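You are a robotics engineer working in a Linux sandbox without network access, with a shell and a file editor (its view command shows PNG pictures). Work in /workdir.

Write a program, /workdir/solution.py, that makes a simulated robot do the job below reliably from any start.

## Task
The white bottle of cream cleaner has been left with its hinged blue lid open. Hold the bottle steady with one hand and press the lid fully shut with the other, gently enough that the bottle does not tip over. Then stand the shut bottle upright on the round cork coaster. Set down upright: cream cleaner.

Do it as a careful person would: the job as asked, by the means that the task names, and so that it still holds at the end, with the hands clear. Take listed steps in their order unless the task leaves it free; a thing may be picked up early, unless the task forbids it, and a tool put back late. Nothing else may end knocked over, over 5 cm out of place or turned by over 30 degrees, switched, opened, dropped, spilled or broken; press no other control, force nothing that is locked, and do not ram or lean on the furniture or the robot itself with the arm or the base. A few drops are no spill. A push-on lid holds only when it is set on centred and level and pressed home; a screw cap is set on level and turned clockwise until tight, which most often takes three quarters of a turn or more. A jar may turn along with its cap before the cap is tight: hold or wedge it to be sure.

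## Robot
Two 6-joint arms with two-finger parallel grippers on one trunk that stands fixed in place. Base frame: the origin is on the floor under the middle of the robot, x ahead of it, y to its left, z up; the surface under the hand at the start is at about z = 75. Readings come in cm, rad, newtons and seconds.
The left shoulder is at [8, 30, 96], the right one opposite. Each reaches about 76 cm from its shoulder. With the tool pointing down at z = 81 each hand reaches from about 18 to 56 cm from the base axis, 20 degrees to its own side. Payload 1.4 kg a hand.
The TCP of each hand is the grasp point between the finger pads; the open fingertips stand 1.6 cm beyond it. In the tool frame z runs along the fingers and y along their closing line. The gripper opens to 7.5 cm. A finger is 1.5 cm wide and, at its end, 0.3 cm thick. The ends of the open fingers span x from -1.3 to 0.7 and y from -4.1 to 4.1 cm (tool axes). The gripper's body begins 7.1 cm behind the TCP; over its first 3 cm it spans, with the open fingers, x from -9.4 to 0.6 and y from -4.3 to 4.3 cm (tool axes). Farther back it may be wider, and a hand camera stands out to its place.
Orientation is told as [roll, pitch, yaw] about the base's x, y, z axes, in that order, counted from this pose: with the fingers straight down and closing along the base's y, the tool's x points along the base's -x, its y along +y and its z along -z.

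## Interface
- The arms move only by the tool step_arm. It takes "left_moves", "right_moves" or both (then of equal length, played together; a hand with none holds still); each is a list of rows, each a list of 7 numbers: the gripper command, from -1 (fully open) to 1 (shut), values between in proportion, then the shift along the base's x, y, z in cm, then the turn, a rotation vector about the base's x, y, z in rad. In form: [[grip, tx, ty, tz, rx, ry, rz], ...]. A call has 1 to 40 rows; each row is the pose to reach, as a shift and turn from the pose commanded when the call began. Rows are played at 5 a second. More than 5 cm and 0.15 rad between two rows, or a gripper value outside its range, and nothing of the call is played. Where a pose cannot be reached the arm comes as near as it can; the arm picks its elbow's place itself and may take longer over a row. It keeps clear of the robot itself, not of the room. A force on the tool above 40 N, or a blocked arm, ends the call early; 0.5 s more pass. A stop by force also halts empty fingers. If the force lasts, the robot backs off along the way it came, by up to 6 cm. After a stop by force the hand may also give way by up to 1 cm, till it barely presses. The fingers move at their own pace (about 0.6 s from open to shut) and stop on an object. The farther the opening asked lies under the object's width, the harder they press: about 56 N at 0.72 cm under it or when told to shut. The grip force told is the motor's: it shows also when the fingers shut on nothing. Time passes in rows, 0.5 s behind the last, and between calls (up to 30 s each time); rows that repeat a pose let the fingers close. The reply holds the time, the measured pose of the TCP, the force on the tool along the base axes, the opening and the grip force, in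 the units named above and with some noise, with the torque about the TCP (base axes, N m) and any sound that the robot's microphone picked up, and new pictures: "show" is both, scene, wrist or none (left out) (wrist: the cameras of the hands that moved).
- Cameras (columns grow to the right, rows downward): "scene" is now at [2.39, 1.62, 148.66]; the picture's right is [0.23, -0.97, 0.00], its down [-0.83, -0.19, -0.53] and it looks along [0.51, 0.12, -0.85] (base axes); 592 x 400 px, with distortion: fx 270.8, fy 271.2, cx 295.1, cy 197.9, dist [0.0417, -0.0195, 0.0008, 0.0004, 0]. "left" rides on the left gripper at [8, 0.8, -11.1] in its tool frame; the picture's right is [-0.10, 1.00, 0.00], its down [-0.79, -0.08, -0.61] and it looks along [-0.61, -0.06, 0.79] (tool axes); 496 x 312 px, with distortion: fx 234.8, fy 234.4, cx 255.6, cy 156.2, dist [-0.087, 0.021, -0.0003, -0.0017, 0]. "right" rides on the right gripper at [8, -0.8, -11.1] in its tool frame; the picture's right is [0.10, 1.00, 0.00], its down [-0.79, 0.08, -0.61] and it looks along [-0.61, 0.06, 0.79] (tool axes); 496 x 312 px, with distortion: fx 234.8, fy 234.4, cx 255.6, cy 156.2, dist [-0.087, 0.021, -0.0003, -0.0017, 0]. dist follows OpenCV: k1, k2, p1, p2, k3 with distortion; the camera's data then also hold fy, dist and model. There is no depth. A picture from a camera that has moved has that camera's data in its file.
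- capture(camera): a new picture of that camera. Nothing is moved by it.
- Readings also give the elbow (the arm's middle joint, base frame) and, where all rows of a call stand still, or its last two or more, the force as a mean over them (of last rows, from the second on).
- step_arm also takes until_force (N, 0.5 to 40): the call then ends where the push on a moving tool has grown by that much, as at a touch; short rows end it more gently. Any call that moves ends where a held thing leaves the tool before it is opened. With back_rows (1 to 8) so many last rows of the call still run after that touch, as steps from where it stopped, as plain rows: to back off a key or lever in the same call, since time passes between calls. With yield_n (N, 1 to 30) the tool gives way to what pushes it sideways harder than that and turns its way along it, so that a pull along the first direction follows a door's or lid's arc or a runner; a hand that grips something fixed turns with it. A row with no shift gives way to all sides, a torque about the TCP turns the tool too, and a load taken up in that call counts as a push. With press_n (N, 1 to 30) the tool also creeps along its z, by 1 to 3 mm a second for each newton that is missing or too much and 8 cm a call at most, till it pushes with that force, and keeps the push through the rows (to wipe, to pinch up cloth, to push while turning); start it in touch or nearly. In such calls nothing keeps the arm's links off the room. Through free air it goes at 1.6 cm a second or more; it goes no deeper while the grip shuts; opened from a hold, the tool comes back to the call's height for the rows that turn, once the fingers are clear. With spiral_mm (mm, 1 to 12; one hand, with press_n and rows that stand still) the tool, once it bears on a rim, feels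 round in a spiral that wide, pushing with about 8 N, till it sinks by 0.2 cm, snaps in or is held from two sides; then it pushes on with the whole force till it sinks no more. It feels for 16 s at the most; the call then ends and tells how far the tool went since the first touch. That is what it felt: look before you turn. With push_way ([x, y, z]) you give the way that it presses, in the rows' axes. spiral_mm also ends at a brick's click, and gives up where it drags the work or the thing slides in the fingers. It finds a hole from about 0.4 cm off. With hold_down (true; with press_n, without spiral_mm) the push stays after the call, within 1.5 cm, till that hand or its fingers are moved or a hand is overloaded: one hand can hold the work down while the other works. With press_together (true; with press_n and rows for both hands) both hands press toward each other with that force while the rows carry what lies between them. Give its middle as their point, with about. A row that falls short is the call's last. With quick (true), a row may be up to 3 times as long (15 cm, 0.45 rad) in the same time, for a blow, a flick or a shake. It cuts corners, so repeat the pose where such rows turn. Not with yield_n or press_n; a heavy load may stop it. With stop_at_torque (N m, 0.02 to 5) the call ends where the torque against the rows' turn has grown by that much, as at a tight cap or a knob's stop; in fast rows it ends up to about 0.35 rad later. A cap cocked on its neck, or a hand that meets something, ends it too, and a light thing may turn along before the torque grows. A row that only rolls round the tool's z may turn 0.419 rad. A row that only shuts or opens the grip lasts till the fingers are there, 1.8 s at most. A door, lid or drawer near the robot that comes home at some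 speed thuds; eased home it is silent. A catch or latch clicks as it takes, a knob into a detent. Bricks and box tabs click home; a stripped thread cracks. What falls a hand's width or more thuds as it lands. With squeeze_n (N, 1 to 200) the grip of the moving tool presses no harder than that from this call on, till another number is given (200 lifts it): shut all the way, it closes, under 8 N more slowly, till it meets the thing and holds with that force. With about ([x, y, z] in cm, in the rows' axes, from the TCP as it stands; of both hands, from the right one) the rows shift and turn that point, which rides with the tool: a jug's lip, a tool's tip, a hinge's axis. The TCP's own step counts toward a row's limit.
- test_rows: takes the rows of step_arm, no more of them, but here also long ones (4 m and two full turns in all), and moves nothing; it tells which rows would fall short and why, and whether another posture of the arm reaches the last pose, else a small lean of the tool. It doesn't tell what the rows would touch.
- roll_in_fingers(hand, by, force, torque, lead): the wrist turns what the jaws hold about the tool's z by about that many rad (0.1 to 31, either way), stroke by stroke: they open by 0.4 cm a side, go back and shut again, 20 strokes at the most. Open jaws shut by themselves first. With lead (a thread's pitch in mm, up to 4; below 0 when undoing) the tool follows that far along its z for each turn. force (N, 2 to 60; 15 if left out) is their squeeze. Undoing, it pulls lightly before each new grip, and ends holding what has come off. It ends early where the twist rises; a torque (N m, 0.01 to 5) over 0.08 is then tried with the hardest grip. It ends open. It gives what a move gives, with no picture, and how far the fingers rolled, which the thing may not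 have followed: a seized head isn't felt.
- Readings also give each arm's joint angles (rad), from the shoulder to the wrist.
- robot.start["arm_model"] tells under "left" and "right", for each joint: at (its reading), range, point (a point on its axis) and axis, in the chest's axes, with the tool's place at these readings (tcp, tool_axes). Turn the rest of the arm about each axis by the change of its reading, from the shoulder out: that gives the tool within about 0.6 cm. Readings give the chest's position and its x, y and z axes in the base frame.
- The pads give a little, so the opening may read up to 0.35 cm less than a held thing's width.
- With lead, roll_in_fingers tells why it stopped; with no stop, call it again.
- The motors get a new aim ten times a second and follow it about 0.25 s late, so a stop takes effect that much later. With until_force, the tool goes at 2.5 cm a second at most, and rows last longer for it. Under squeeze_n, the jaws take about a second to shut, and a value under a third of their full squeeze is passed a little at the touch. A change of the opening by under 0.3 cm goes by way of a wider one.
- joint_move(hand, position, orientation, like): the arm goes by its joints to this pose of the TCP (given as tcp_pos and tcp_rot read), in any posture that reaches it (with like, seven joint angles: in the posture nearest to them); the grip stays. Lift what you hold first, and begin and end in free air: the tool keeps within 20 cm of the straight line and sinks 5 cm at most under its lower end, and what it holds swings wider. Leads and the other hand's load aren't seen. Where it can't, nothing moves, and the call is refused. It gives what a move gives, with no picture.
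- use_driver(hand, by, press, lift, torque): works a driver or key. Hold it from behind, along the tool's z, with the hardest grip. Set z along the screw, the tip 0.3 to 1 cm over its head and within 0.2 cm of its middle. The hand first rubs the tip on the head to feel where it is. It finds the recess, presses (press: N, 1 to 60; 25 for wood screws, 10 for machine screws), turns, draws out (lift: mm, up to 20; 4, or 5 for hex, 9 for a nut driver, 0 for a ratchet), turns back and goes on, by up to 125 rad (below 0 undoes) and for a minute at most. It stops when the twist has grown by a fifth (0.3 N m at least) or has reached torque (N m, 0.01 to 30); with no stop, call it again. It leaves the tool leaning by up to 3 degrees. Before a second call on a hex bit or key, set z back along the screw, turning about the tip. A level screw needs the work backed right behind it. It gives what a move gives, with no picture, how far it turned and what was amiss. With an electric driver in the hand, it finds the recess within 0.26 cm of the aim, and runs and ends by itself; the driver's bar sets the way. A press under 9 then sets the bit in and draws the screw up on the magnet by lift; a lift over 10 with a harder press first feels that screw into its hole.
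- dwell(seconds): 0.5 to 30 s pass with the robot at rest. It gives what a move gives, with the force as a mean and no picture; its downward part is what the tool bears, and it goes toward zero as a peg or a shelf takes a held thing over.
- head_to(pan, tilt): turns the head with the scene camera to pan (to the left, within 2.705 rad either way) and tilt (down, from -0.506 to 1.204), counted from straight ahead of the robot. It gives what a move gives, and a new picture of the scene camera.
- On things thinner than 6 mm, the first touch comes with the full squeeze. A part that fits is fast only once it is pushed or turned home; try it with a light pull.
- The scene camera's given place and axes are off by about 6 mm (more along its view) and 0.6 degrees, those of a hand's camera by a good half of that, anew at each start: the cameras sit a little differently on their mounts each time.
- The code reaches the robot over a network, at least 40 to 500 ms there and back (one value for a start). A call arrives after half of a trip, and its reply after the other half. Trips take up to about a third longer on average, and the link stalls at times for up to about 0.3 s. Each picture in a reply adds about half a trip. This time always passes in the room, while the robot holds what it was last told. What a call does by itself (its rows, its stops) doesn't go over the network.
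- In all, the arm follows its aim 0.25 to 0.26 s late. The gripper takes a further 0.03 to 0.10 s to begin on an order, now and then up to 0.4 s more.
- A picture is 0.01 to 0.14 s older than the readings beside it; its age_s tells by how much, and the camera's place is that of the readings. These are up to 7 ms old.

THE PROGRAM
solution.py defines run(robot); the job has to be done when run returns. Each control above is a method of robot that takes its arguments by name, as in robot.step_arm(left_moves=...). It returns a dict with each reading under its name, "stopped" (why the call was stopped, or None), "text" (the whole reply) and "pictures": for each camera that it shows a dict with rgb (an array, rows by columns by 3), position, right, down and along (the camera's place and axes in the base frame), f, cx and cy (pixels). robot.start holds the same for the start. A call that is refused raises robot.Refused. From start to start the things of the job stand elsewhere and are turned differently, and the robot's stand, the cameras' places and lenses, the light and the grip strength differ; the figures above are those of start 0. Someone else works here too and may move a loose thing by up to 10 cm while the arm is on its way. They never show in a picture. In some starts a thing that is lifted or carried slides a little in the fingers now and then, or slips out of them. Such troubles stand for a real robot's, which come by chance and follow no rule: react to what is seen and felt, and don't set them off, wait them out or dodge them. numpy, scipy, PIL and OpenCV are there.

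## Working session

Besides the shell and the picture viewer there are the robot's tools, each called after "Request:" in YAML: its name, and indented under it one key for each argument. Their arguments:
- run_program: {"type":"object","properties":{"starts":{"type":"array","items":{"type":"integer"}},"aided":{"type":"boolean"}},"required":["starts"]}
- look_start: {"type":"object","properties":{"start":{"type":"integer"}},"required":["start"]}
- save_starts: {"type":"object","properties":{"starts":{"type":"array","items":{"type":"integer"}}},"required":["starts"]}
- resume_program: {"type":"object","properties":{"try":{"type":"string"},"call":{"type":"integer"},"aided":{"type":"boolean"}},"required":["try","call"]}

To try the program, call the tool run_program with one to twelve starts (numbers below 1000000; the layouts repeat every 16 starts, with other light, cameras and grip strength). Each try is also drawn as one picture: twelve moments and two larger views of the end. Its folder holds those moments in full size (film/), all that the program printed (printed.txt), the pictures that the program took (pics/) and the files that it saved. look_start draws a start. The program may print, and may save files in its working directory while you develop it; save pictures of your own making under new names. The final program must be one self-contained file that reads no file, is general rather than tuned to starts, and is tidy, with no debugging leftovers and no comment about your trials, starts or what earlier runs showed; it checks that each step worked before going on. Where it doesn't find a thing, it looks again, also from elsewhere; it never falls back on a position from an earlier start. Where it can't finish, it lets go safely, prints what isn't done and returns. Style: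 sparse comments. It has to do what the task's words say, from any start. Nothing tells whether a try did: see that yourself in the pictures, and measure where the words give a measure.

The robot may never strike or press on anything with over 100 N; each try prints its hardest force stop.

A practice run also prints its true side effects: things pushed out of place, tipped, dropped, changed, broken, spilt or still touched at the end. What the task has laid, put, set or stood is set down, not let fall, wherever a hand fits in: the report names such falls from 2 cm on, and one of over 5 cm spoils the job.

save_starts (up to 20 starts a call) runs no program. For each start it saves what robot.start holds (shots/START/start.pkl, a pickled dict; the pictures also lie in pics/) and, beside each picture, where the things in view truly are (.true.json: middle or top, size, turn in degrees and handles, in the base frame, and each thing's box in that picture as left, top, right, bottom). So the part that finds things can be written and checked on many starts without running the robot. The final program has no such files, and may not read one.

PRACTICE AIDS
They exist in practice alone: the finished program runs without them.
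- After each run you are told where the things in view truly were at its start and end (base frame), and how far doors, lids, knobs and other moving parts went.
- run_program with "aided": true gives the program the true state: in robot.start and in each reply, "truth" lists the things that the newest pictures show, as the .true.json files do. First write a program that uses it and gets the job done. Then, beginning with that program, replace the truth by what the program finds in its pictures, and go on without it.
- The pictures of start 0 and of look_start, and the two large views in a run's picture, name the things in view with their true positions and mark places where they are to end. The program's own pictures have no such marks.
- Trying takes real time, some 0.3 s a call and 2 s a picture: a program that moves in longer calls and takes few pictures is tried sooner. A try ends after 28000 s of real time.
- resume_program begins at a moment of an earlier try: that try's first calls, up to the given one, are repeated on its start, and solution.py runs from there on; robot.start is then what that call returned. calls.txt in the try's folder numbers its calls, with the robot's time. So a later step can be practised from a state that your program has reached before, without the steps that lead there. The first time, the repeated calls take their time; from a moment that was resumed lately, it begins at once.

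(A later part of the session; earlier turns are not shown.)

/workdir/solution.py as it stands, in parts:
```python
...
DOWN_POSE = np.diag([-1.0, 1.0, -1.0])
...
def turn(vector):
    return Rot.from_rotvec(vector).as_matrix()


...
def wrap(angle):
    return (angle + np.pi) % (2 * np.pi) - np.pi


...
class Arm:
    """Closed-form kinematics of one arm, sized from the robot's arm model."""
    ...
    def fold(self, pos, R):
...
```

```bash
cd /workdir; cat > dev/tr.py <<'E'
import sys,pickle,glob,numpy as np
d=sys.argv[1];L=pickle.load(open(d+'/log.pkl','rb'));a,b=(int(sys.argv[2]),int(sys.argv[3])) if len(sys.argv)>3 else (0,9999)
last=None
for i,(n,kw,r) in enumerate(L):
    if not isinstance(r,dict) or not a<=i<=b or not r.get('truth') or not r.get('pictures'): continue
    t={t['name']:t for t in r['truth'] if 'centre' in t};c=t.get('cream cleaner',{})
    s=(c.get('centre'),c.get('yaw'),'tilt',c.get('tilt'),c.get('foot_top_z'),'lid',t.get('cream cleaner flip lid',{}).get('now'),t.get('cream cleaner flip lid',{}).get('centre'),'coaster',t.get('coaster',{}).get('centre'))
    if s!=last: print(i,list(r['pictures']),*s)
    last=s
E
python3 dev/tr.py runs/005_start0 10 66; python3 - <<'E'
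import pickle,numpy as np
L=pickle.load(open('/workdir/runs/005_start0/log.pkl','rb'))
for i in (10,12,29,30,32,34,37,38,39,40,42):
    r=L[i][2];print(i,np.round(np.array(list(L[i][1].values())[0])[-1],2),r['left_tcp_pos'],r['left_joint angles'],r['left_ft_force'],r['left_wrist_torque'])
E
```

```text
11 ['left'] [46.9, 0.9, 85.3] 167.0 tilt 0 [75.0, 95.5] lid 80.0 [46.4, -1.1, 97.7] coaster [42.9, 16.1, 75.3]
13 ['left'] [46.9, 0.9, 85.3] 167.0 tilt 0 [75.0, 95.5] lid 80.0 [46.5, -1.0, 97.7] coaster [42.9, 16.1, 75.3]
20 ['right'] [46.9, 0.9, 85.3] 167.0 tilt 0 [75.0, 95.5] lid 39.4 [46.8, 0.3, 97.2] coaster [42.9, 16.1, 75.3]
26 ['right'] [46.9, 0.9, 85.3] 167.0 tilt 0 [75.0, 95.6] lid -0.0 [47.0, 1.0, 96.0] coaster [42.9, 16.1, 75.3]
31 ['left'] [46.4, 1.3, 85.4] 167.0 tilt 2 [74.9, 95.8] lid -0.0 [46.7, 1.1, 96.1] coaster [42.9, 16.1, 75.3]
33 ['left'] [43.5, 8.6, 85.4] 157.0 tilt 4 [74.9, 96.0] lid -0.0 [44.2, 8.7, 96.2] coaster [42.9, 16.1, 75.3]
35 ['left'] [41.0, 16.2, 85.5] 149.0 tilt 8 [74.8, 96.3] lid -0.0 [42.4, 16.8, 96.2] coaster [43.9, 21.5, 75.3]
36 ['scene'] [41.0, 16.2, 85.5] 149.0 tilt 8 [74.8, 96.2] lid -0.0 [42.4, 16.8, 96.2] coaster [43.9, 21.5, 75.3]
41 ['left'] [40.3, 15.5, 85.3] 150.0 tilt 0 [75.0, 95.5] lid -0.0 [40.4, 15.5, 96.0] coaster [44.0, 21.8, 75.3]
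44 ['scene'] [40.3, 15.4, 85.3] 148.0 tilt 0 [75.0, 95.5] lid -0.0 [40.3, 15.5, 96.0] coaster [44.0, 21.8, 75.3]
54 ['left'] [40.3, 15.5, 85.3] 148.0 tilt 0 [75.0, 95.6] lid -0.0 [40.3, 15.5, 96.0] coaster [44.0, 21.8, 75.3]
58 ['left'] [39.1, 15.9, 85.4] 148.0 tilt 4 [74.9, 96.0] lid -0.0 [39.8, 15.7, 96.2] coaster [44.0, 21.8, 75.3]
60 ['left'] [41.6, 21.2, 85.5] 148.0 tilt 7 [74.8, 96.2] lid -0.0 [42.8, 21.5, 96.2] coaster [46.8, 25.1, 75.3]
66 ['left'] [41.6, 20.8, 85.3] 150.0 tilt 0 [75.0, 95.5] lid -0.0 [41.6, 20.9, 96.0] coaster [47.4, 25.7, 75.3]
10 [-1.    7.7  -1.72 -3.06 -0.02 -0.09 -0.01] [46.07, 0.89, 88.47] [0.782, 0.48, 0.0, 2.283, -0.909, 2.084, 0.168] [-3.1, 1.2, 2.6] [-0.01, 0.01, 0.05]
12 [1. 0. 0. 0. 0. 0. 0.] [46.19, 0.81, 88.57] [0.778, 0.48, 0.0, 2.279, -0.909, 2.077, 0.171] [-1.4, 0.3, 1.8] [0.07, 0.01, 0.07]
29 [1. 0. 0. 0. 0. 0. 0.] [46.23, 0.82, 88.58] [0.777, 0.482, 0.0, 2.279, -0.909, 2.077, 0.168] [-1.1, 0.9, 1.4] [0.04, -0.06, 0.0]
30 [ 1.  -0.  -0.   2.3 -0.   0.  -0. ] [45.82, 1.15, 88.79] [0.777, 0.44, 0.0, 2.274, -0.817, 2.07, 0.169] [0.8, -0.9, -7.1] [-0.16, -0.32, 0.03]
32 [ 1.   -2.19  7.65  1.06 -0.03 -0.03 -0.17] [43.09, 8.67, 88.88] [0.559, 0.225, 0.0, 2.597, -0.941, 1.686, 0.082] [3.7, -3.3, -7.5] [-0.11, -0.12, 0.05]
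34 [ 1.   -1.36  7.44  2.02 -0.01 -0.06 -0.17] [40.86, 16.46, 88.88] [0.215, 0.059, 0.0, 2.766, -0.906, 1.206, -0.03] [5.7, -3.8, -12.1] [0.03, -0.05, 0.12]
37 [ 1.   -0.   -0.   -0.35  0.    0.    0.  ] [40.82, 16.48, 88.84] [0.215, 0.061, 0.0, 2.77, -0.909, 1.208, -0.03] [1.7, -1.7, -4.6] [0.03, 0.11, 0.1]
38 [ 1.   -0.   -0.   -0.35  0.    0.    0.  ] [40.97, 16.44, 88.81] [0.213, 0.077, 0.0, 2.773, -0.939, 1.204, -0.03] [0.1, -0.5, -2.4] [0.01, 0.08, 0.0]
39 [ 1.   -0.   -0.   -0.35  0.    0.    0.  ] [41.13, 16.38, 88.76] [0.213, 0.098, 0.0, 2.777, -0.979, 1.204, -0.03] [0.0, 0.2, -0.7] [0.01, 0.13, 0.05]
40 [-1.  0.  0.  0.  0.  0.  0.] [42.44, 15.76, 91.94] [0.215, 0.086, 0.0, 2.765, -1.089, 1.185, -0.031] [-0.5, 0.6, -1.7] [-0.02, 0.01, -0.01]
42 [ -1.   -13.79   9.05   3.99   0.15   0.31   0.04] [29.03, 24.95, 96.34] [-0.164, -0.871, 0.0, 2.7, 0.38, 0.935, -0.325] [0.8, -1.0, -2.1] [0.01, -0.05, 0.0]
```

```bash
cd /workdir; cat > dev/t_fric.py <<'E'
import sys,pickle; sys.path.insert(0,'.')
from solution import *
np.set_printoptions(precision=3,suppress=True,linewidth=170)
d=sys.argv[1];L=pickle.load(open(d+'/log.pkl','rb'));st=L[0][2]
for side in sys.argv[2].split(','):
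    a=Arm(st,side);Q=lambda p:a.at+a.sense*wrap(a.fold(*p)[0]-a.rest)
    meas=lambda r:(np.array(r[side+'_tcp_pos']),Rot.from_euler('xyz',r[side+'_tcp_rot']).as_matrix()@DOWN_POSE)
    aim=(np.array([40.,30*(1 if side=='left' else -1),89.]),DOWN_POSE)
    print(side,'start',Q(aim)-Q(meas(st)))
    for i,(n,kw,r) in enumerate(L):
        if n=='step_arm' and side+'_moves' in kw and i<int(sys.argv[3]):
            rows=np.array(kw[side+'_moves']);P=[aim]+[(aim[0]+x[1:4],turn(x[4:])@aim[1]) for x in rows];aim=P[-1]
            dq=Q(P[-1])-Q(P[max(0,len(P)-4)])
            print('%3d'%i,'cmd-meas',Q(aim)-Q(meas(r)),'last dq',dq,'dpos',(aim[0]-meas(r)[0]).round(1))
E
python3 dev/t_fric.py runs/005_start0 left,right 46
```

```text
left start [-0.004  0.008 -0.031  0.027 -0.005  0.005]
  1 cmd-meas [-0.012  0.009 -0.028  0.019 -0.015  0.001] last dq [-0.057 -0.221  0.218 -0.21  -0.056 -0.026] dpos [0.2 0.1 0.6]
  4 cmd-meas [-0.012 -0.002 -0.021  0.006 -0.012  0.006] last dq [ 0.144  0.167 -0.056 -0.112  0.11   0.05 ] dpos [ 0.4 -0.3  0.7]
  6 cmd-meas [-0.016 -0.006 -0.016  0.015 -0.025 -0.001] last dq [-0.047  0.092 -0.006 -0.161 -0.038 -0.054] dpos [ 0.5 -0.1  0.5]
  8 cmd-meas [-0.015 -0.026 -0.     0.02  -0.026 -0.001] last dq [-0.018 -0.019  0.021  0.006 -0.024 -0.021] dpos [0.2 0.2 0.6]
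 10 cmd-meas [-0.015 -0.004 -0.015  0.014 -0.022  0.006] last dq [-0.032  0.095 -0.064 -0.066 -0.029 -0.025] dpos [0.6 0.  0.4]
 12 cmd-meas [-0.012 -0.005 -0.012  0.016 -0.015  0.004] last dq [0. 0. 0. 0. 0. 0.] dpos [0.4 0.1 0.3]
 29 cmd-meas [-0.012 -0.005 -0.01   0.015 -0.015  0.006] last dq [0. 0. 0. 0. 0. 0.] dpos [0.4 0.1 0.3]
 30 cmd-meas [-0.011 -0.039 -0.022  0.014 -0.009  0.005] last dq [-0.    -0.06  -0.014  0.074 -0.     0.   ] dpos [ 0.8 -0.3  2.4]
 32 cmd-meas [-0.019 -0.046 -0.02  -0.032 -0.014 -0.001] last dq [-0.077 -0.061  0.08  -0.035 -0.125 -0.025] dpos [ 1.3 -0.1  3.3]
 34 cmd-meas [-0.016 -0.058 -0.043 -0.08  -0.04   0.003] last dq [-0.108 -0.043  0.026  0.009 -0.156 -0.03 ] dpos [ 2.2 -0.5  5.4]
 37 cmd-meas [-0.017 -0.04  -0.04  -0.101 -0.042  0.002] last dq [ 0.     0.017  0.005 -0.023  0.     0.   ] dpos [ 2.3 -0.5  5. ]
 38 cmd-meas [-0.016 -0.037 -0.036 -0.098 -0.04   0.001] last dq [ 0.     0.018  0.005 -0.023  0.     0.   ] dpos [ 2.1 -0.5  4.7]
 39 cmd-meas [-0.016 -0.04  -0.036 -0.079 -0.039  0.001] last dq [ 0.     0.018  0.005 -0.023  0.     0.   ] dpos [ 1.9 -0.4  4.4]
 40 cmd-meas [-0.017 -0.028 -0.026  0.033 -0.019  0.004] last dq [0. 0. 0. 0. 0. 0.] dpos [0.6 0.2 1.2]
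 42 cmd-meas [-0.01   0.018 -0.036  0.021 -0.014 -0.003] last dq [-0.071 -0.049 -0.065  0.187 -0.048 -0.076] dpos [0.3 0.1 0.8]
 43 cmd-meas [-0.003  0.023 -0.04   0.027 -0.001  0.011] last dq [ 0.009  0.167 -0.176  0.073  0.187  0.086] dpos [0.3 0.1 0.6]
 45 cmd-meas [-0.012  0.007 -0.022  0.017 -0.021 -0.007] last dq [ 0.197 -0.013  0.045 -0.06  -0.023 -0.015] dpos [ 0.1 -0.   0.5]
right start [-0.005  0.005 -0.031  0.03   0.005  0.004]
  2 cmd-meas [-0.012  0.004 -0.025  0.019 -0.004 -0.   ] last dq [-0.058 -0.222  0.219 -0.211 -0.054 -0.027] dpos [ 0.1 -0.3  0.6]
 14 cmd-meas [ 0.001  0.023 -0.052  0.042 -0.001 -0.001] last dq [ 0.048  0.192 -0.296  0.212 -0.045 -0.169] dpos [0.1 0.1 0.4]
 17 cmd-meas [-0.004 -0.006 -0.036  0.029  0.012  0.004] last dq [-0.001 -0.028  0.132 -0.104 -0.    -0.001] dpos [ 0.2 -0.3  1.1]
 19 cmd-meas [ 0.001  0.027 -0.058  0.033  0.017  0.011] last dq [ 0.017  0.033 -0.037 -0.007  0.007  0.019] dpos [ 0.4 -0.   0.2]
 21 cmd-meas [-0.003  0.026 -0.049  0.039  0.009  0.009] last dq [ 0.004  0.006  0.02  -0.02   0.002  0.006] dpos [ 0.2 -0.2 -0. ]
 22 cmd-meas [-0.002  0.019 -0.029  0.022  0.011  0.012] last dq [ 0.    -0.004  0.022 -0.017  0.     0.   ] dpos [ 0.2 -0.2 -0.2]
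 23 cmd-meas [-0.002  0.016 -0.016  0.013  0.011  0.011] last dq [ 0.    -0.004  0.021 -0.017  0.     0.   ] dpos [ 0.2 -0.2 -0.4]
 24 cmd-meas [-0.003  0.017 -0.008  0.01   0.013  0.01 ] last dq [ 0.    -0.003  0.02  -0.016  0.     0.   ] dpos [ 0.1 -0.3 -0.8]
 25 cmd-meas [-0.008  0.002 -0.047  0.043 -0.002 -0.002] last dq [-0.051 -0.028  0.03   0.035 -0.015 -0.061] dpos [ 0.1 -0.4  1.1]
 27 cmd-meas [-0.011  0.003 -0.019  0.018  0.003  0.008] last dq [-0.079 -0.06   0.041  0.     0.071  0.083] dpos [-0.  -0.3  0.4]
```

```bash
cd /workdir; ls; ls dev runs; cat dev/p0_head.py dev/p2_arm.py
```

```text
__pycache__
dev
pics
runs
shots
solution.py
start0
summ.py
dev:
build.sh
colors.py
exp2.py
explore1.py
kin.py
lib.py
logwrap.py
p0_head.py
p1_vision.py
p2_arm.py
p3_job.py
reach.py
shapefit.py
shapefit2.py
sheet.py
t1.py
t2.py
t_fric.py
t_plan.py
t_scene.py
tr.py
unwrap.py
views.pkl
views2.pkl

runs:
002_start0
004_start0
005_start0
"""Hold the cream cleaner, press its lid shut, and stand it on the cork coaster.

Lengths are in cm, angles in rad. A hand's true pose differs from its readings, so
each hand is steered by what its own camera sees, in the frame of its own readings.
"""
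import itertools
from dataclasses import dataclass, replace

import cv2
import numpy as np
from scipy.spatial.transform import Rotation as Rot

deg = np.radians
UP = np.array([0.0, 0.0, 1.0])
DOWN_POSE = np.diag([-1.0, 1.0, -1.0])
TABLE = 75.0
COASTER_RADIUS, COASTER_HEIGHT = 5.0, 0.6

# The bottle's frame: origin under its middle, x along its width, y toward the hinge.
# Body sections: height, half width, half thickness, squareness.
BODY = np.array([[0.0, 3.7, 2.0, 2.75], [0.6, 4.0, 2.3, 2.75], [14.2, 4.0, 2.3, 2.75],
                 [15.5, 3.73, 2.16, 2.5], [17.0, 2.79, 1.92, 2.25], [18.5, 1.82, 1.82, 2.0]])
CAP_RADIUS = 2.0
COLLAR, LID = (19.1, 20.5), (20.6, 21.5)
HINGE = np.array([0.0, 2.0, 20.7])
# Label patches: face (+1 is the hinge's side), half width, bottom, top, blue inside (+1) or outside.
LABELS = [(-1, 3.75, 2.0, 7.35, 1), (-1, 3.75, 10.55, 13.37, 1),
          (1, 3.49, 2.45, 11.71, 1), (1, 3.2, 2.7, 10.75, -1)]
ON_BODY, ON_LABEL, ON_COLLAR, ON_LID = range(4)


class Failed(Exception):
    """A step of the job could not be done."""


# ---------------------------------------------------------------- geometry

def norm(v):
    return float(np.linalg.norm(v))


def unit(v):
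    return v / (np.linalg.norm(v, axis=-1, keepdims=True) + 1e-12)


def turn(vector):
    return Rot.from_rotvec(vector).as_matrix()


def rotvec(R):
    return Rot.from_matrix(R).as_rotvec()


def level(angle):
    return np.stack([np.cos(angle), np.sin(angle), 0 * angle], -1)


def bearing(v):
    return float(np.arctan2(v[1], v[0]))


def wrap(angle):
    return (angle + np.pi) % (2 * np.pi) - np.pi


def tool_axes(heading, dip):
    """Fingers toward `heading` and `dip` under the level, their closing line level."""
    z = np.cos(dip) * level(heading) - np.sin(dip) * UP
    y = level(heading + np.pi / 2)
    return np.column_stack([np.cross(y, z), y, z])


# ---------------------------------------------------------------- arms

# Balls (x, y, z, radius) in the tool's frame that cover the gripper and its camera.
HAND_BALLS = np.array([[-0.3, 0, 0, 1.6], [-2, 0, -3.5, 3.2], [-6.9, 2, -8.2, 3.2], [-6.9, -2, -8.2, 3.2],
                       [-1.9, 2, -8.2, 3.2], [-1.9, -2, -8.2, 3.2], [-4.4, 0, -13, 3.8], [8, 0, -11.1, 2.3]])
FINGERTIP = np.array([-0.3, 0.0, 1.6])
CHEST_PLATE = np.array([[-8.0, -46, 79], [15, 46, 87]])


def between(a, b, share):
    return a[0] + (b[0] - a[0]) * share, turn(rotvec(b[1] @ a[1].T) * share) @ a[1]


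def travel(a, b):
    """Length of a move, with turns counted by what they move the wrist."""
    return max(norm(b[0] - a[0]), 25 * norm(rotvec(b[1] @ a[1].T)))


def spaced(poses, gap):
    """Poses about `gap` apart along the way through `poses`, without the first."""
    return [between(a, b, share) for a, b in zip(poses, poses[1:])
            for share in np.linspace(0, 1, 2 + int(travel(a, b) / gap))[1:]]


def gap_between(balls, others):
    apart = np.linalg.norm(balls[:, None, :3] - others[:, :3], axis=2)
    return float((apart - balls[:, 3:] - others[:, 3]).min())


def bottle_balls(bottle):
    heights, radii = [3, 7, 11, 14, 18, 21, 23], [4.4, 4.4, 4.4, 4.2, 3, 3, 3]
    return np.c_[bottle.point(np.outer(heights, UP)), radii]


class Arm:
    """Closed-form kinematics of one arm, sized from the robot's arm model."""

    def __init__(self, start, side):
        model = start["arm_model"][side]
        joints = [i for i, axis in enumerate(model["axis"]) if any(axis)]
        chest, origin = np.array(start["chest axes"]), np.array(start["chest position"])
        point, axis = np.array(model["point"])[joints] @ chest + origin, np.array(model["axis"])[joints] @ chest
        tcp, R = np.array(model["tcp"]) @ chest + origin, (np.array(model["tool_axes"]) @ chest).T
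        wrist = point[5] + axis[5] * ((point[4] - point[5]) @ axis[5])
        self.wrist = R.T @ (wrist - tcp)
        self.base, self.lead = np.r_[point[0, :2], point[1, 2]], norm((point[1] - point[0])[:2])
        self.upper, self.fore, self.link = (norm(b - a) for a, b in zip(point[1:4], (point[2], point[3], wrist)))
        angles, axes, *_ = self.fold(tcp, R)
        self.sense = np.sign((axes * axis).sum(1))
        self.rest, self.at, self.limits = angles, np.array(model["at"])[joints], np.array(model["range"])[joints]

    def fold(self, pos, R):
        wrist, z = pos + R @ self.wrist, R[:, 2]
        azimuth = bearing(wrist - self.base)
        ahead, across = level(azimuth), level(azimuth + np.pi / 2)
        link = unit(z - (z @ across) * across)
        shoulder, knuckle = self.base + self.lead * ahead, wrist - self.link * link

        def pitch(v):
            return np.arctan2(-v[2], v @ ahead)

        span = norm(knuckle - shoulder)
        rise = np.arccos(np.clip((self.upper ** 2 + span ** 2 - self.fore ** 2) / (2 * self.upper * span), -1, 1))
        upper = pitch(knuckle - shoulder) - rise
        elbow = shoulder + self.upper * (np.cos(upper) * ahead - np.sin(upper) * UP)
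        fore, normal = pitch(knuckle - elbow), np.cross(link, across)
        side = np.cross(normal, z)
        angles = np.array([azimuth, upper, fore - upper, pitch(link) - fore, np.arcsin(np.clip(z @ across, -1, 1)),
                           np.arctan2(np.cross(side, R[:, 1]) @ z, side @ R[:, 1])])
        centres = np.r_[np.linspace(shoulder, elbow, 5)[1:], np.linspace(elbow, knuckle, 5)[1:], [wrist, wrist + 5 * normal]]
        balls = np.r_[np.c_[centres, np.full(len(centres), 4.4)], np.c_[pos + HAND_BALLS[:, :3] @ R.T, HAND_BALLS[:, 3]]]
        return angles, np.array([UP, across, across, across, normal, z]), balls, self.upper + self.fore - span

    def balls(self, pose):
        return self.fold(*pose)[2]

    def room(self, poses, obstacles=None):
        """The least room to spare at these poses; 3 degrees to a joint's limit count as 1 cm."""
        least = np.inf
        for pose in poses:
            angles, _, balls, slack = self.fold(*pose)
            q = self.at + self.sense * wrap(angles - self.rest)
            joints = np.minimum(q - self.limits[:, 0], self.limits[:, 1] - q).min() / deg(3)
            plate = np.linalg.norm(balls[:, :3] - np.clip(balls[:, :3], *CHEST_PLATE), axis=1) - balls[:, 3]
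            least = min(least, joints, 1.5 * slack, plate[3:].min(), (balls[:, 2] - balls[:, 3]).min() - TABLE,
                        np.inf if obstacles is None else gap_between(balls, obstacles))
        return least


class Hand:
    """One gripper: its readings, its camera and its moves."""

    def __init__(self, job, side):
        self.job, self.side, self.grip = job, side, -1.0
        self.outward = 1 if side == "left" else -1
        self.arm = Arm(job.robot.start, side)
        self.home = np.array([36.0, 33 * self.outward, TABLE + 25]), tool_axes(0.0, deg(45))

    def read(self, name):
        return self.job.state[f"{self.side}_{name}"]

    @property
    def pose(self):
        return np.array(self.read("tcp_pos")), Rot.from_euler("xyz", self.read("tcp_rot")).as_matrix() @ DOWN_POSE

    @property
    def balls(self):
        return self.arm.balls(self.pose)

    def look(self):
        return View(self.job.robot.capture(camera=self.side)["pictures"][self.side], on_hand=True)

    def play(self, shifts, **options):
        rows = [[self.grip, *map(float, shift)] for shift in shifts]
        self.job.state = self.job.robot.step_arm(**{f"{self.side}_moves": rows}, **options)
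        return self.job.state

    def move(self, poses, speed):
        """Go through `poses` at about `speed` cm/s, easing in and out."""
        poses = [self.pose, *poses]
        marks = np.cumsum([0] + [travel(a, b) + 1e-6 for a, b in zip(poses, poses[1:])])
        t = np.linspace(0, 1, 1 + int(np.clip(5 * marks[-1] / speed + 2, 2, 40)))[1:]
        shifts = []
        for s in marks[-1] * (0.4 * t + 0.6 * t * t * (3 - 2 * t)):
            k = min(np.searchsorted(marks, s), len(marks) - 1)
            pos, R = between(poses[k - 1], poses[k], (s - marks[k - 1]) / (marks[k] - marks[k - 1]))
            shifts.append(np.r_[pos - poses[0][0], rotvec(R @ poses[0][1].T)])
        stopped = self.play(shifts)["stopped"]
        dbg(self.side, "move err", self.pose[0] - poses[-1][0], np.degrees(rotvec(self.pose[1] @ poses[-1][1].T)), stopped)
        if stopped:
            raise Failed(f"the {self.side} arm was stopped: {stopped}")

    def reach(self, pose, speed, within=0.3):
        """Move to `pose` and make up for the joints' sag and friction."""
        for _ in range(3):
            self.move([pose], speed)
            if travel(self.pose, pose) < within:
                break

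    def set_grip(self, grip, rows=4, **options):
        values, self.grip = np.linspace(self.grip, grip, rows + 1)[1:], grip
        self.job.state = self.job.robot.step_arm(**{f"{self.side}_moves": [[float(v)] + [0.0] * 6 for v in values]}, **options)
```

```bash
cd /workdir; cat dev/p3_job.py dev/logwrap.py dev/build.sh
```

```text
# ---------------------------------------------------------------- the job

OPEN, SHUT = -1.0, 1.0
FAST, SLOW = 13.0, 5.5
LID_SHUT = deg(5)
CARRY_HEIGHT = 2.3
PRESS_AT = -0.7  # the bottle's y at which the lid is pressed
# Ways to the bottle's narrow side, as stations of: distance before its axis, height, dip of the fingers.
HOLD = (0.0, 12.0, deg(15))
APPROACHES = [[(15, 19, deg(28)), (8, 15.5, deg(20)), HOLD],
              [(11, 21, deg(33)), (7, 17, deg(24)), HOLD],
              [(8, 24, deg(40)), (6, 19.5, deg(28)), HOLD]]


def station(bottle, end, back, height, dip):
    """A hand's pose before one narrow side of the bottle; `end` is +1 for fingers along its x."""
    return bottle.point([-end * back, 0, height]), bottle.R @ tool_axes(0.0 if end > 0 else np.pi, dip)


def upright(foot, yaw, lid=0.0):
    return Bottle(np.array(foot, float), turn(yaw * UP), lid)


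def lid_sweep(lid):
    """The fingertip's way in the bottle's frame: from behind the open lid over to its top."""
    def about_hinge(angle, radius):
        return HINGE + radius * np.array([0, -np.cos(angle), np.sin(angle)])
    arc = [about_hinge(angle, 3.0) for angle in np.arange(lid + deg(25), deg(55), -deg(15))]
    return [about_hinge(min(lid + deg(55), deg(175)), 4.2), *arc, np.array([0, PRESS_AT, LID[1] + 1.3])]


class Job:
    def __init__(self, robot):
        self.robot, self.state = robot, robot.start
        self.hands = [Hand(self, "left"), Hand(self, "right")]
        self.coaster = None
        self.lid_done = False
        self.holder = None  # the hand at the bottle, with the end it came from and its way out
        self.end, self.way = 1, APPROACHES[0]
        self.seen = None  # the bottle in the frame of the holder's readings
        self.in_hand = None  # the bottle in the holder's tool frame, while it is gripped
        self.scene_shift = np.zeros(3)  # from the scene camera's frame to the holder's
        self.presser_way = []

    def other(self, hand):
        return self.hands[hand is self.hands[0]]

    # ---- looking

    def scene(self, at=None):
        """A picture of the scene camera, which first turns to `at` if that is given."""
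        if at is None:
            return View(self.robot.capture(camera="scene")["pictures"]["scene"], on_hand=False)
        sight = at - np.array(self.robot.start["pictures"]["scene"]["position"])
        tilt = min(np.arctan2(-sight[2], norm(sight[:2])), 1.2)
        self.state = self.robot.head_to(pan=bearing(at), tilt=float(tilt))
        return View(self.state["pictures"]["scene"], on_hand=False)

    def survey(self):
        """Find bottle and coaster in one picture, from other angles and with the arms aside if need be."""
        for aside in (0, 10):
            if aside:
                for hand in self.hands:
                    hand.move([(hand.home[0] + aside * np.array([-0.6, hand.outward, 0.5]), hand.home[1])], FAST)
            for x, y in ((48, 4), (60, 25), (60, -25)):
                view = self.scene(np.array([x, y, TABLE + 5]))
                bottle, coaster = find_bottle(view), find_coaster(view)
                if bottle and coaster is None:
                    coaster = find_coaster(view, bottle.foot, 10)
                dbg("survey", show(bottle), coaster)
                if bottle and coaster is not None:
                    self.coaster = coaster
                    return bottle
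        raise Failed("the coaster isn't to be seen" if bottle else "no standing bottle is to be seen")

    # ---- taking hold

    def plan_hold(self, bottle):
        """The hand, the bottle's end and the way there that leave the most room."""
        plans = []
        for hand, end, way in itertools.product(self.hands, (1, -1), APPROACHES):
            poses = [station(bottle, end, *s) for s in way]
            other = self.other(hand).balls
            room = min(hand.arm.room(spaced([hand.pose, poses[0]], 6), np.r_[other, bottle_balls(bottle)]) + 1,
                       hand.arm.room(spaced(poses, 5), other))
            if room < 0.5:
                continue
            if not self.lid_done:
                room = min(room, self.plan_press(self.other(hand), bottle, hand.arm.balls(poses[-1]))[0])
            delivers = self.plan_carry(hand, poses[-1], bottle, end, self.coaster)[0] > 0.5
            inward = -hand.outward * poses[-1][1][1, 2]
            merit = min(room, 4) + 2 * delivers + 0.5 * inward - 0.7 * APPROACHES.index(way)
            plans.append((merit if room > 0.5 else -np.inf, hand, end, way))
        merit, *plan = max(plans, key=lambda p: p[0], default=(-np.inf,))
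        if merit == -np.inf:
            raise Failed("no hand can get at the bottle")
        dbg("plan", plan[0].side, plan[1], APPROACHES.index(plan[2]), merit)
        return plan

    def first_sight(self, view, bottle):
        """The bottle in a hand's picture; from its narrow side, the hinge's side and the lid's angle show best."""
        fits = []
        for flip, lid in itertools.product((0, np.pi), [0.0] if self.lid_done else deg([0, 40, 80, 120])):
            fits.append(track_bottle(view, upright(bottle.foot + 0.5 * UP, bottle.yaw + flip, lid), 40, Doubt()))
        fits = best_of([b for b in fits if b], 1)
        return fits[0] if fits else None

    def take_hold(self, bottle):
        hand, end, self.way = self.plan_hold(bottle)
        hand.move([station(bottle, end, *self.way[0])], FAST)
        seen = self.first_sight(hand.look(), bottle)
        dbg("first", show(seen))
        if seen is None:
            raise Failed("the bottle isn't where it was")
        self.holder, self.seen = hand, seen
        self.end = end if seen.R[:, 0] @ bottle.R[:, 0] > 0 else -end
        for stop in self.way[1:]:
            for _ in range(3):
                hand.move([station(self.seen, self.end, *stop)], SLOW)
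                seen = track_bottle(hand.look(), self.seen, 14, Doubt(deg(1.5), deg(2), 0.4, deg(5)))
                if seen is None:
                    raise Failed("the bottle isn't where it was")
                self.seen = seen
                (pos, R), (aim, aim_R) = hand.pose, station(seen, self.end, *stop)
                miss, skew = seen.R.T @ (pos - aim), norm(rotvec(R @ aim_R.T))
                dbg("at", stop[0], show(seen), "miss", miss, np.degrees(skew))
                slack = 1 if stop is HOLD else 2.5
                if (np.abs(miss) < slack * np.array([0.45, 0.2, 0.6])).all() and skew < slack * deg(1.8):
                    break
        if abs(miss[1]) > 0.7 or norm(miss) > 1.5:
            raise Failed("the hand can't be centred on the bottle")
        hand.grip = SHUT
        hand.set_grip(SHUT, rows=7, squeeze_n=20)
        self.note_grip(self.seen)
        self.check_grip()
        self.scene_shift = self.seen.point(HOLD[1] * UP) - bottle.point(HOLD[1] * UP)

    def note_grip(self, seen):
        pos, R = self.holder.pose
        self.seen, self.in_hand = seen, replace(seen, foot=R.T @ (seen.foot - pos), R=R.T @ seen.R)

    def held(self):
        """Where the holder's readings put the gripped bottle."""
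        pos, R = self.holder.pose
        return replace(self.in_hand, foot=pos + R @ self.in_hand.foot, R=R @ self.in_hand.R)

    def check_grip(self):
        """Make sure that the bottle is in the fingers, and see how it sits there."""
        width = self.holder.read("gripper_width")
        seen = track_bottle(self.holder.look(), self.held(), 12, Doubt(deg(2), deg(2), 0.5, deg(1)))
        dbg("grip", width, self.holder.read("finger_force"), show(seen), seen and seen.R.T @ (self.holder.pose[0] - seen.foot))
        if seen is None or not 3.9 < width < 5.1:
            raise Failed("the bottle isn't properly in the fingers")
        self.note_grip(seen)

    # ---- shutting the lid

    @staticmethod
    def fingertip_at(point, R):
        return point - R @ FINGERTIP, R

    def press_stations(self, bottle, R):
        """Where the pressing hand looks at the lid from, and its way from there to behind the lid."""
        start = lid_sweep(bottle.lid)[0]
        before = -7 * level(bearing(R[:, 2]))
        return [self.fingertip_at(point, R) for point in (
            bottle.point(25 * UP) + before, bottle.point(28 * UP) + 0.6 * before, bottle.point([0, start[1], 28]), bottle.point(start))]

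    def plan_press(self, hand, bottle, holder_balls):
        """The pressing hand's orientation that keeps it best clear of the holder, and the room it has."""
        plans = []
        for heading, dip in itertools.product(deg(np.arange(-10, 121, 10)) * -hand.outward, deg([48, 38, 28])):
            R = tool_axes(heading, dip)
            poses = self.press_stations(bottle, R) + [self.fingertip_at(bottle.point([0, PRESS_AT, LID[1]]), R)]
            # The holder's first balls past the wrist are its fingers, which lie under the lid anyway.
            room = hand.arm.room(poses, holder_balls) + 1
            if room > 0:
                room = min(room, hand.arm.room(spaced([hand.pose, poses[0]], 8), np.r_[holder_balls, bottle_balls(bottle)]) + 1)
            hinge_ahead = bottle.R[:, 1] @ level(heading)
            plans.append((min(room, 3.5) + 1.5 * dip - 0.6 * abs(hinge_ahead) - 0.5 * max(hinge_ahead, 0), room, R))
        return max(plans, key=lambda p: p[0])[1:]

    def shut_lid(self, bottle):
        hand = self.other(self.holder)
        # The holder saw the lid edge-on, and the bottle's turn is best known from its readings.
        lid = upright(bottle.foot + 0.5 * UP, self.seen.yaw, self.seen.lid)
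        room, R = self.plan_press(hand, lid, self.holder.balls)
        dbg("press plan", room, np.degrees(bearing(R[:, 2])), np.degrees(np.arcsin(-R[2, 2])))

        def see(expected, reach, doubt):
            seen = track_bottle(hand.look(), expected, reach, doubt)
            dbg("lid", show(seen), seen and seen.R.T @ (hand.pose[0] + hand.pose[1] @ FINGERTIP - seen.foot))
            return seen

        self.presser_way = [hand.pose]
        hand.move(self.press_stations(lid, R)[:1], FAST)
        self.presser_way.append(hand.pose)
        lid = see(lid, 40, Doubt(lid=deg(4)))
        if lid is None:
            raise Failed("the lid isn't to be seen from the pressing hand")
        hand.grip = SHUT
        near = Doubt(deg(1.5), deg(1.5), 0.4, deg(4))
        for _ in range(3):
            self.check_grip()
            stations = self.press_stations(lid, R)
            self.presser_way[2:] = stations[1:2]
            hand.move(stations[1:], SLOW)
            lid = see(lid, 14, near) or lid
            sweep = [self.fingertip_at(lid.point(point), R) for point in lid_sweep(lid.lid)]
            hand.move(sweep, 3.0)
            lid = see(replace(lid, lid=min(lid.lid, deg(25))), 10, replace(near, lid=deg(15))) or lid
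            clicked = self.press(hand, lid, R)
            hand.move([self.fingertip_at(lid.point([0, PRESS_AT, 24]), R), stations[0]], SLOW)
            view = hand.look()
            fits = [track_bottle(view, replace(lid, lid=angle), 14, replace(near, lid=deg(15))) for angle in deg([0, 20, 50, 80])]
            fits = best_of([b for b in fits if b], 1)
            dbg("after", clicked, fits and show(fits[0]))
            lid = fits[0] if fits else lid
            self.lid_done = lid.lid < (2.5 if clicked else 1) * LID_SHUT if fits else clicked
            if self.lid_done:
                break
        self.presser_way[1:] = []
        self.clear_presser()
        if not self.lid_done:
            raise Failed("the lid doesn't stay shut")
        self.in_hand.lid = 0.0

    def press(self, hand, lid, R):
        """Press straight down in short steps till the catch has clicked and the lid bears the finger."""
        over = self.fingertip_at(lid.point([0, PRESS_AT, LID[1] + 0.7]), R)
        hand.move([over], 2.0)
        clicked = "click" in str(self.state.get("heard", ""))
        top, step, last = hand.pose[0][2], 0.35, 7
        for k in range(last):
            state = hand.play([np.r_[-step * share * UP, 0, 0, 0] for share in (0.5, 1)])
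            lag = step * (k + 1) - (top - hand.pose[0][2])
            clicked |= "click" in str(state.get("heard", ""))
            dbg("press", lid.R.T @ (hand.pose[0] + hand.pose[1] @ FINGERTIP - lid.foot), lag, hand.read("ft_force"), state.get("heard"), state["stopped"])
            if state["stopped"] or lag > (0.45 if clicked else 1.2):
                break
        return clicked

    def clear_presser(self):
        if self.presser_way:
            way, self.presser_way = self.presser_way[::-1], []
            self.other(self.holder).grip = OPEN
            self.other(self.holder).move(way, FAST)

    # ---- carrying

    @staticmethod
    def carrying(pose, bottle, foot, swing):
        """The holder's pose that puts the bottle's foot at `foot`, turned by `swing` about the vertical."""
        S = turn(swing * UP)
        return foot + S @ (pose[0] - bottle.foot), S @ pose[1]

    def plan_carry(self, hand, pose, bottle, end, goal):
        """Room and turn of the best carry to `goal`: within reach, and not hiding the coaster."""
        eye = np.array(self.robot.start["pictures"]["scene"]["position"])
        other, plans = self.other(hand).balls, []
        foot = np.r_[goal[:2], bottle.foot[2] + COASTER_HEIGHT]
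        sight = np.c_[np.linspace(foot - 3 * level(bearing(foot)), eye, 25), np.full(25, 2.0)]
        for swing in deg(np.arange(-100, 101, 10)):
            last = self.carrying(pose, bottle, foot, swing)
            out = station(upright(foot, bottle.yaw + swing), end, *APPROACHES[0][1])
            room = hand.arm.room([last, out], other)
            if room > 0:
                room = min(room, hand.arm.room(spaced([pose, last], 8), other) + 1)
            clear = gap_between(hand.arm.balls(last), sight)
            plans.append((2 * min(room, 3) + 0.6 * min(clear, 2) - abs(swing), room, swing))
        return max(plans)[1:]

    def carry_to(self, foot, swing=0.0):
        """Carry the bottle in short legs, checking the grip after each."""
        start, yaw = self.held().foot, self.held().yaw
        legs = int(max(norm(foot - start) / 8, abs(swing) / deg(30))) + 1
        for k in range(1, legs + 1):
            held = self.held()
            self.holder.move([self.righted(held, start + (foot - start) * k / legs, wrap(yaw + swing * k / legs - held.yaw))], SLOW)
            self.check_grip()

    def righted(self, held, foot, swing):
        """The holder's pose that has the bottle upright with its foot at `foot`."""
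        S = turn(swing * UP) @ turn(np.cross(held.R[:, 2], self.plumb))
        pos, R = self.holder.pose
        return foot + S @ (pos - held.foot), S @ R

    def sight_over_coaster(self):
        """The held bottle and the coaster as the scene camera sees them."""
        held = self.held()
        expected = upright(np.r_[(held.foot - self.scene_shift)[:2], TABLE + held.foot[2] - self.floor], held.yaw)
        view = self.scene(expected.foot + 8 * UP)
        bottle = track_bottle(view, expected, 10, Doubt(deg(2.5), deg(4), 0.15, deg(1)))
        coaster = find_coaster(view, expected.foot)
        if coaster is None:
            coaster = find_coaster(view)
        dbg("over", show(bottle), coaster, "expected", expected.foot)
        return bottle or expected, coaster

    def deliver(self):
        hand = self.holder
        self.check_grip()
        start = self.held()
        self.floor, self.plumb = start.foot[2], start.R[:, 2]
        self.origin = start.foot
        hand.set_grip(SHUT, rows=3, squeeze_n=35)
        height = self.floor + CARRY_HEIGHT
        self.carry_to(np.r_[start.foot[:2], height])
        goal = self.coaster + self.scene_shift
        for _ in range(6):
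            held = self.held()
            far = norm((goal - held.foot)[:2]) > 3
            room, swing = self.plan_carry(hand, hand.pose, held, self.end, goal) if far else (1, 0.0)
            dbg("carry plan", room, np.degrees(swing))
            if room < 0.3:
                raise Failed("the coaster is out of this hand's reach")
            self.carry_to(np.r_[goal[:2], height], swing)
            bottle, coaster = self.sight_over_coaster()
            if coaster is None:
                raise Failed("the coaster isn't where it was")
            self.coaster, self.scene_shift = coaster, self.held().foot - bottle.foot
            goal = coaster + self.scene_shift
            if norm((coaster - bottle.foot)[:2]) < 0.4:
                break
        self.set_down(self.floor + COASTER_HEIGHT)

    def set_down(self, floor):
        """Lower the bottle till the arm no longer follows, as it does once the bottle stands."""
        hand = self.holder
        above = self.held().foot[2] - floor
        if above > 1.2:
            hand.move([(hand.pose[0] - (above - 0.9) * UP, hand.pose[1])], 2.5)
        top, step = hand.pose[0][2], 0.35
        for k in range(10):
            state = hand.play([np.r_[-step * share * UP, 0, 0, 0] for share in (0.5, 1)])
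            lag = step * (k + 1) - (top - hand.pose[0][2])
            dbg("down", self.held().foot[2] - floor, lag, hand.read("ft_force"), state.get("heard"), state["stopped"])
            if state["stopped"] or lag > 0.9:
                break

    def let_go(self):
        """Open the holder, back it out and take both hands home."""
        hand = self.holder
        if hand:
            if self.in_hand:
                self.seen = self.held()
                hand.grip = 0.0
                hand.set_grip(OPEN, rows=6)
                self.in_hand = None
                self.seen = track_bottle(hand.look(), self.seen, 14, Doubt(deg(2), deg(3), 0.5, deg(1))) or self.seen
                dbg("released", show(self.seen))
            back = self.end * (self.seen.R[:, 0] @ (self.seen.foot - hand.pose[0]))
            self.holder = None
            way = [station(self.seen, self.end, *stop) for stop in self.way[::-1] if stop[0] > back + 2]
            if way:
                hand.move(way, SLOW)
        for hand in self.hands:
            if travel(hand.pose, hand.home) > 3:
                hand.move([(np.r_[hand.pose[0][:2], max(hand.pose[0][2], hand.home[0][2] - 3)], hand.pose[1]), hand.home], FAST)

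    def attempt(self):
        """One round of the job; True when there was nothing left to do."""
        bottle = self.survey()
        if self.lid_done and norm((bottle.foot - self.coaster)[:2]) < 1.2:
            return True
        self.take_hold(bottle)
        if not self.lid_done:
            self.shut_lid(bottle)
        self.deliver()
        return False


def run(robot):
    job = Job(robot)
    job.let_go()
    for _ in range(4):
        try:
            if job.attempt():
                print("Done: the lid is shut and the bottle stands on the coaster.")
                return
        except Failed as trouble:
            print("Trouble:", trouble)
            if job.holder:
                job.clear_presser()
            if job.in_hand and hasattr(job, "floor"):
                job.set_down(job.floor)
        job.let_go()


# ---- development only
import pickle as _pickle, time as _time
_LOG = []
class _Spy:
    def __init__(self, robot):
        self._robot, self.start, self.Refused = robot, robot.start, robot.Refused
        _LOG.append(("start", {}, robot.start))
    def __getattr__(self, name):
        f = getattr(self._robot, name)
        def call(**kw):
            r = f(**kw)
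            _LOG.append((name, kw, r))
            return r
        return call
def dbg(*a):
    print("#%d" % (len(_LOG) - 1), *[np.round(x, 2) if isinstance(x, (np.ndarray, float)) else x for x in a])
_run = run
def run(robot):
    try:
        _run(_Spy(robot))
    finally:
        _pickle.dump(_LOG, open("log.pkl", "wb"))
def show(b):
    return None if not b else "foot %s yaw %.1f up %s lid %.1f m %.2f s %.0f" % (b.foot.round(2), np.degrees(b.yaw), np.degrees(b.R[:2, 2]).round(1), np.degrees(b.lid), b.match, b.score)
np.set_printoptions(suppress=True)
cd /workdir; cat dev/p0_head.py dev/p1_vision.py dev/p2_arm.py dev/p3_job.py dev/logwrap.py > solution.py; python3 -m py_compile solution.py
```

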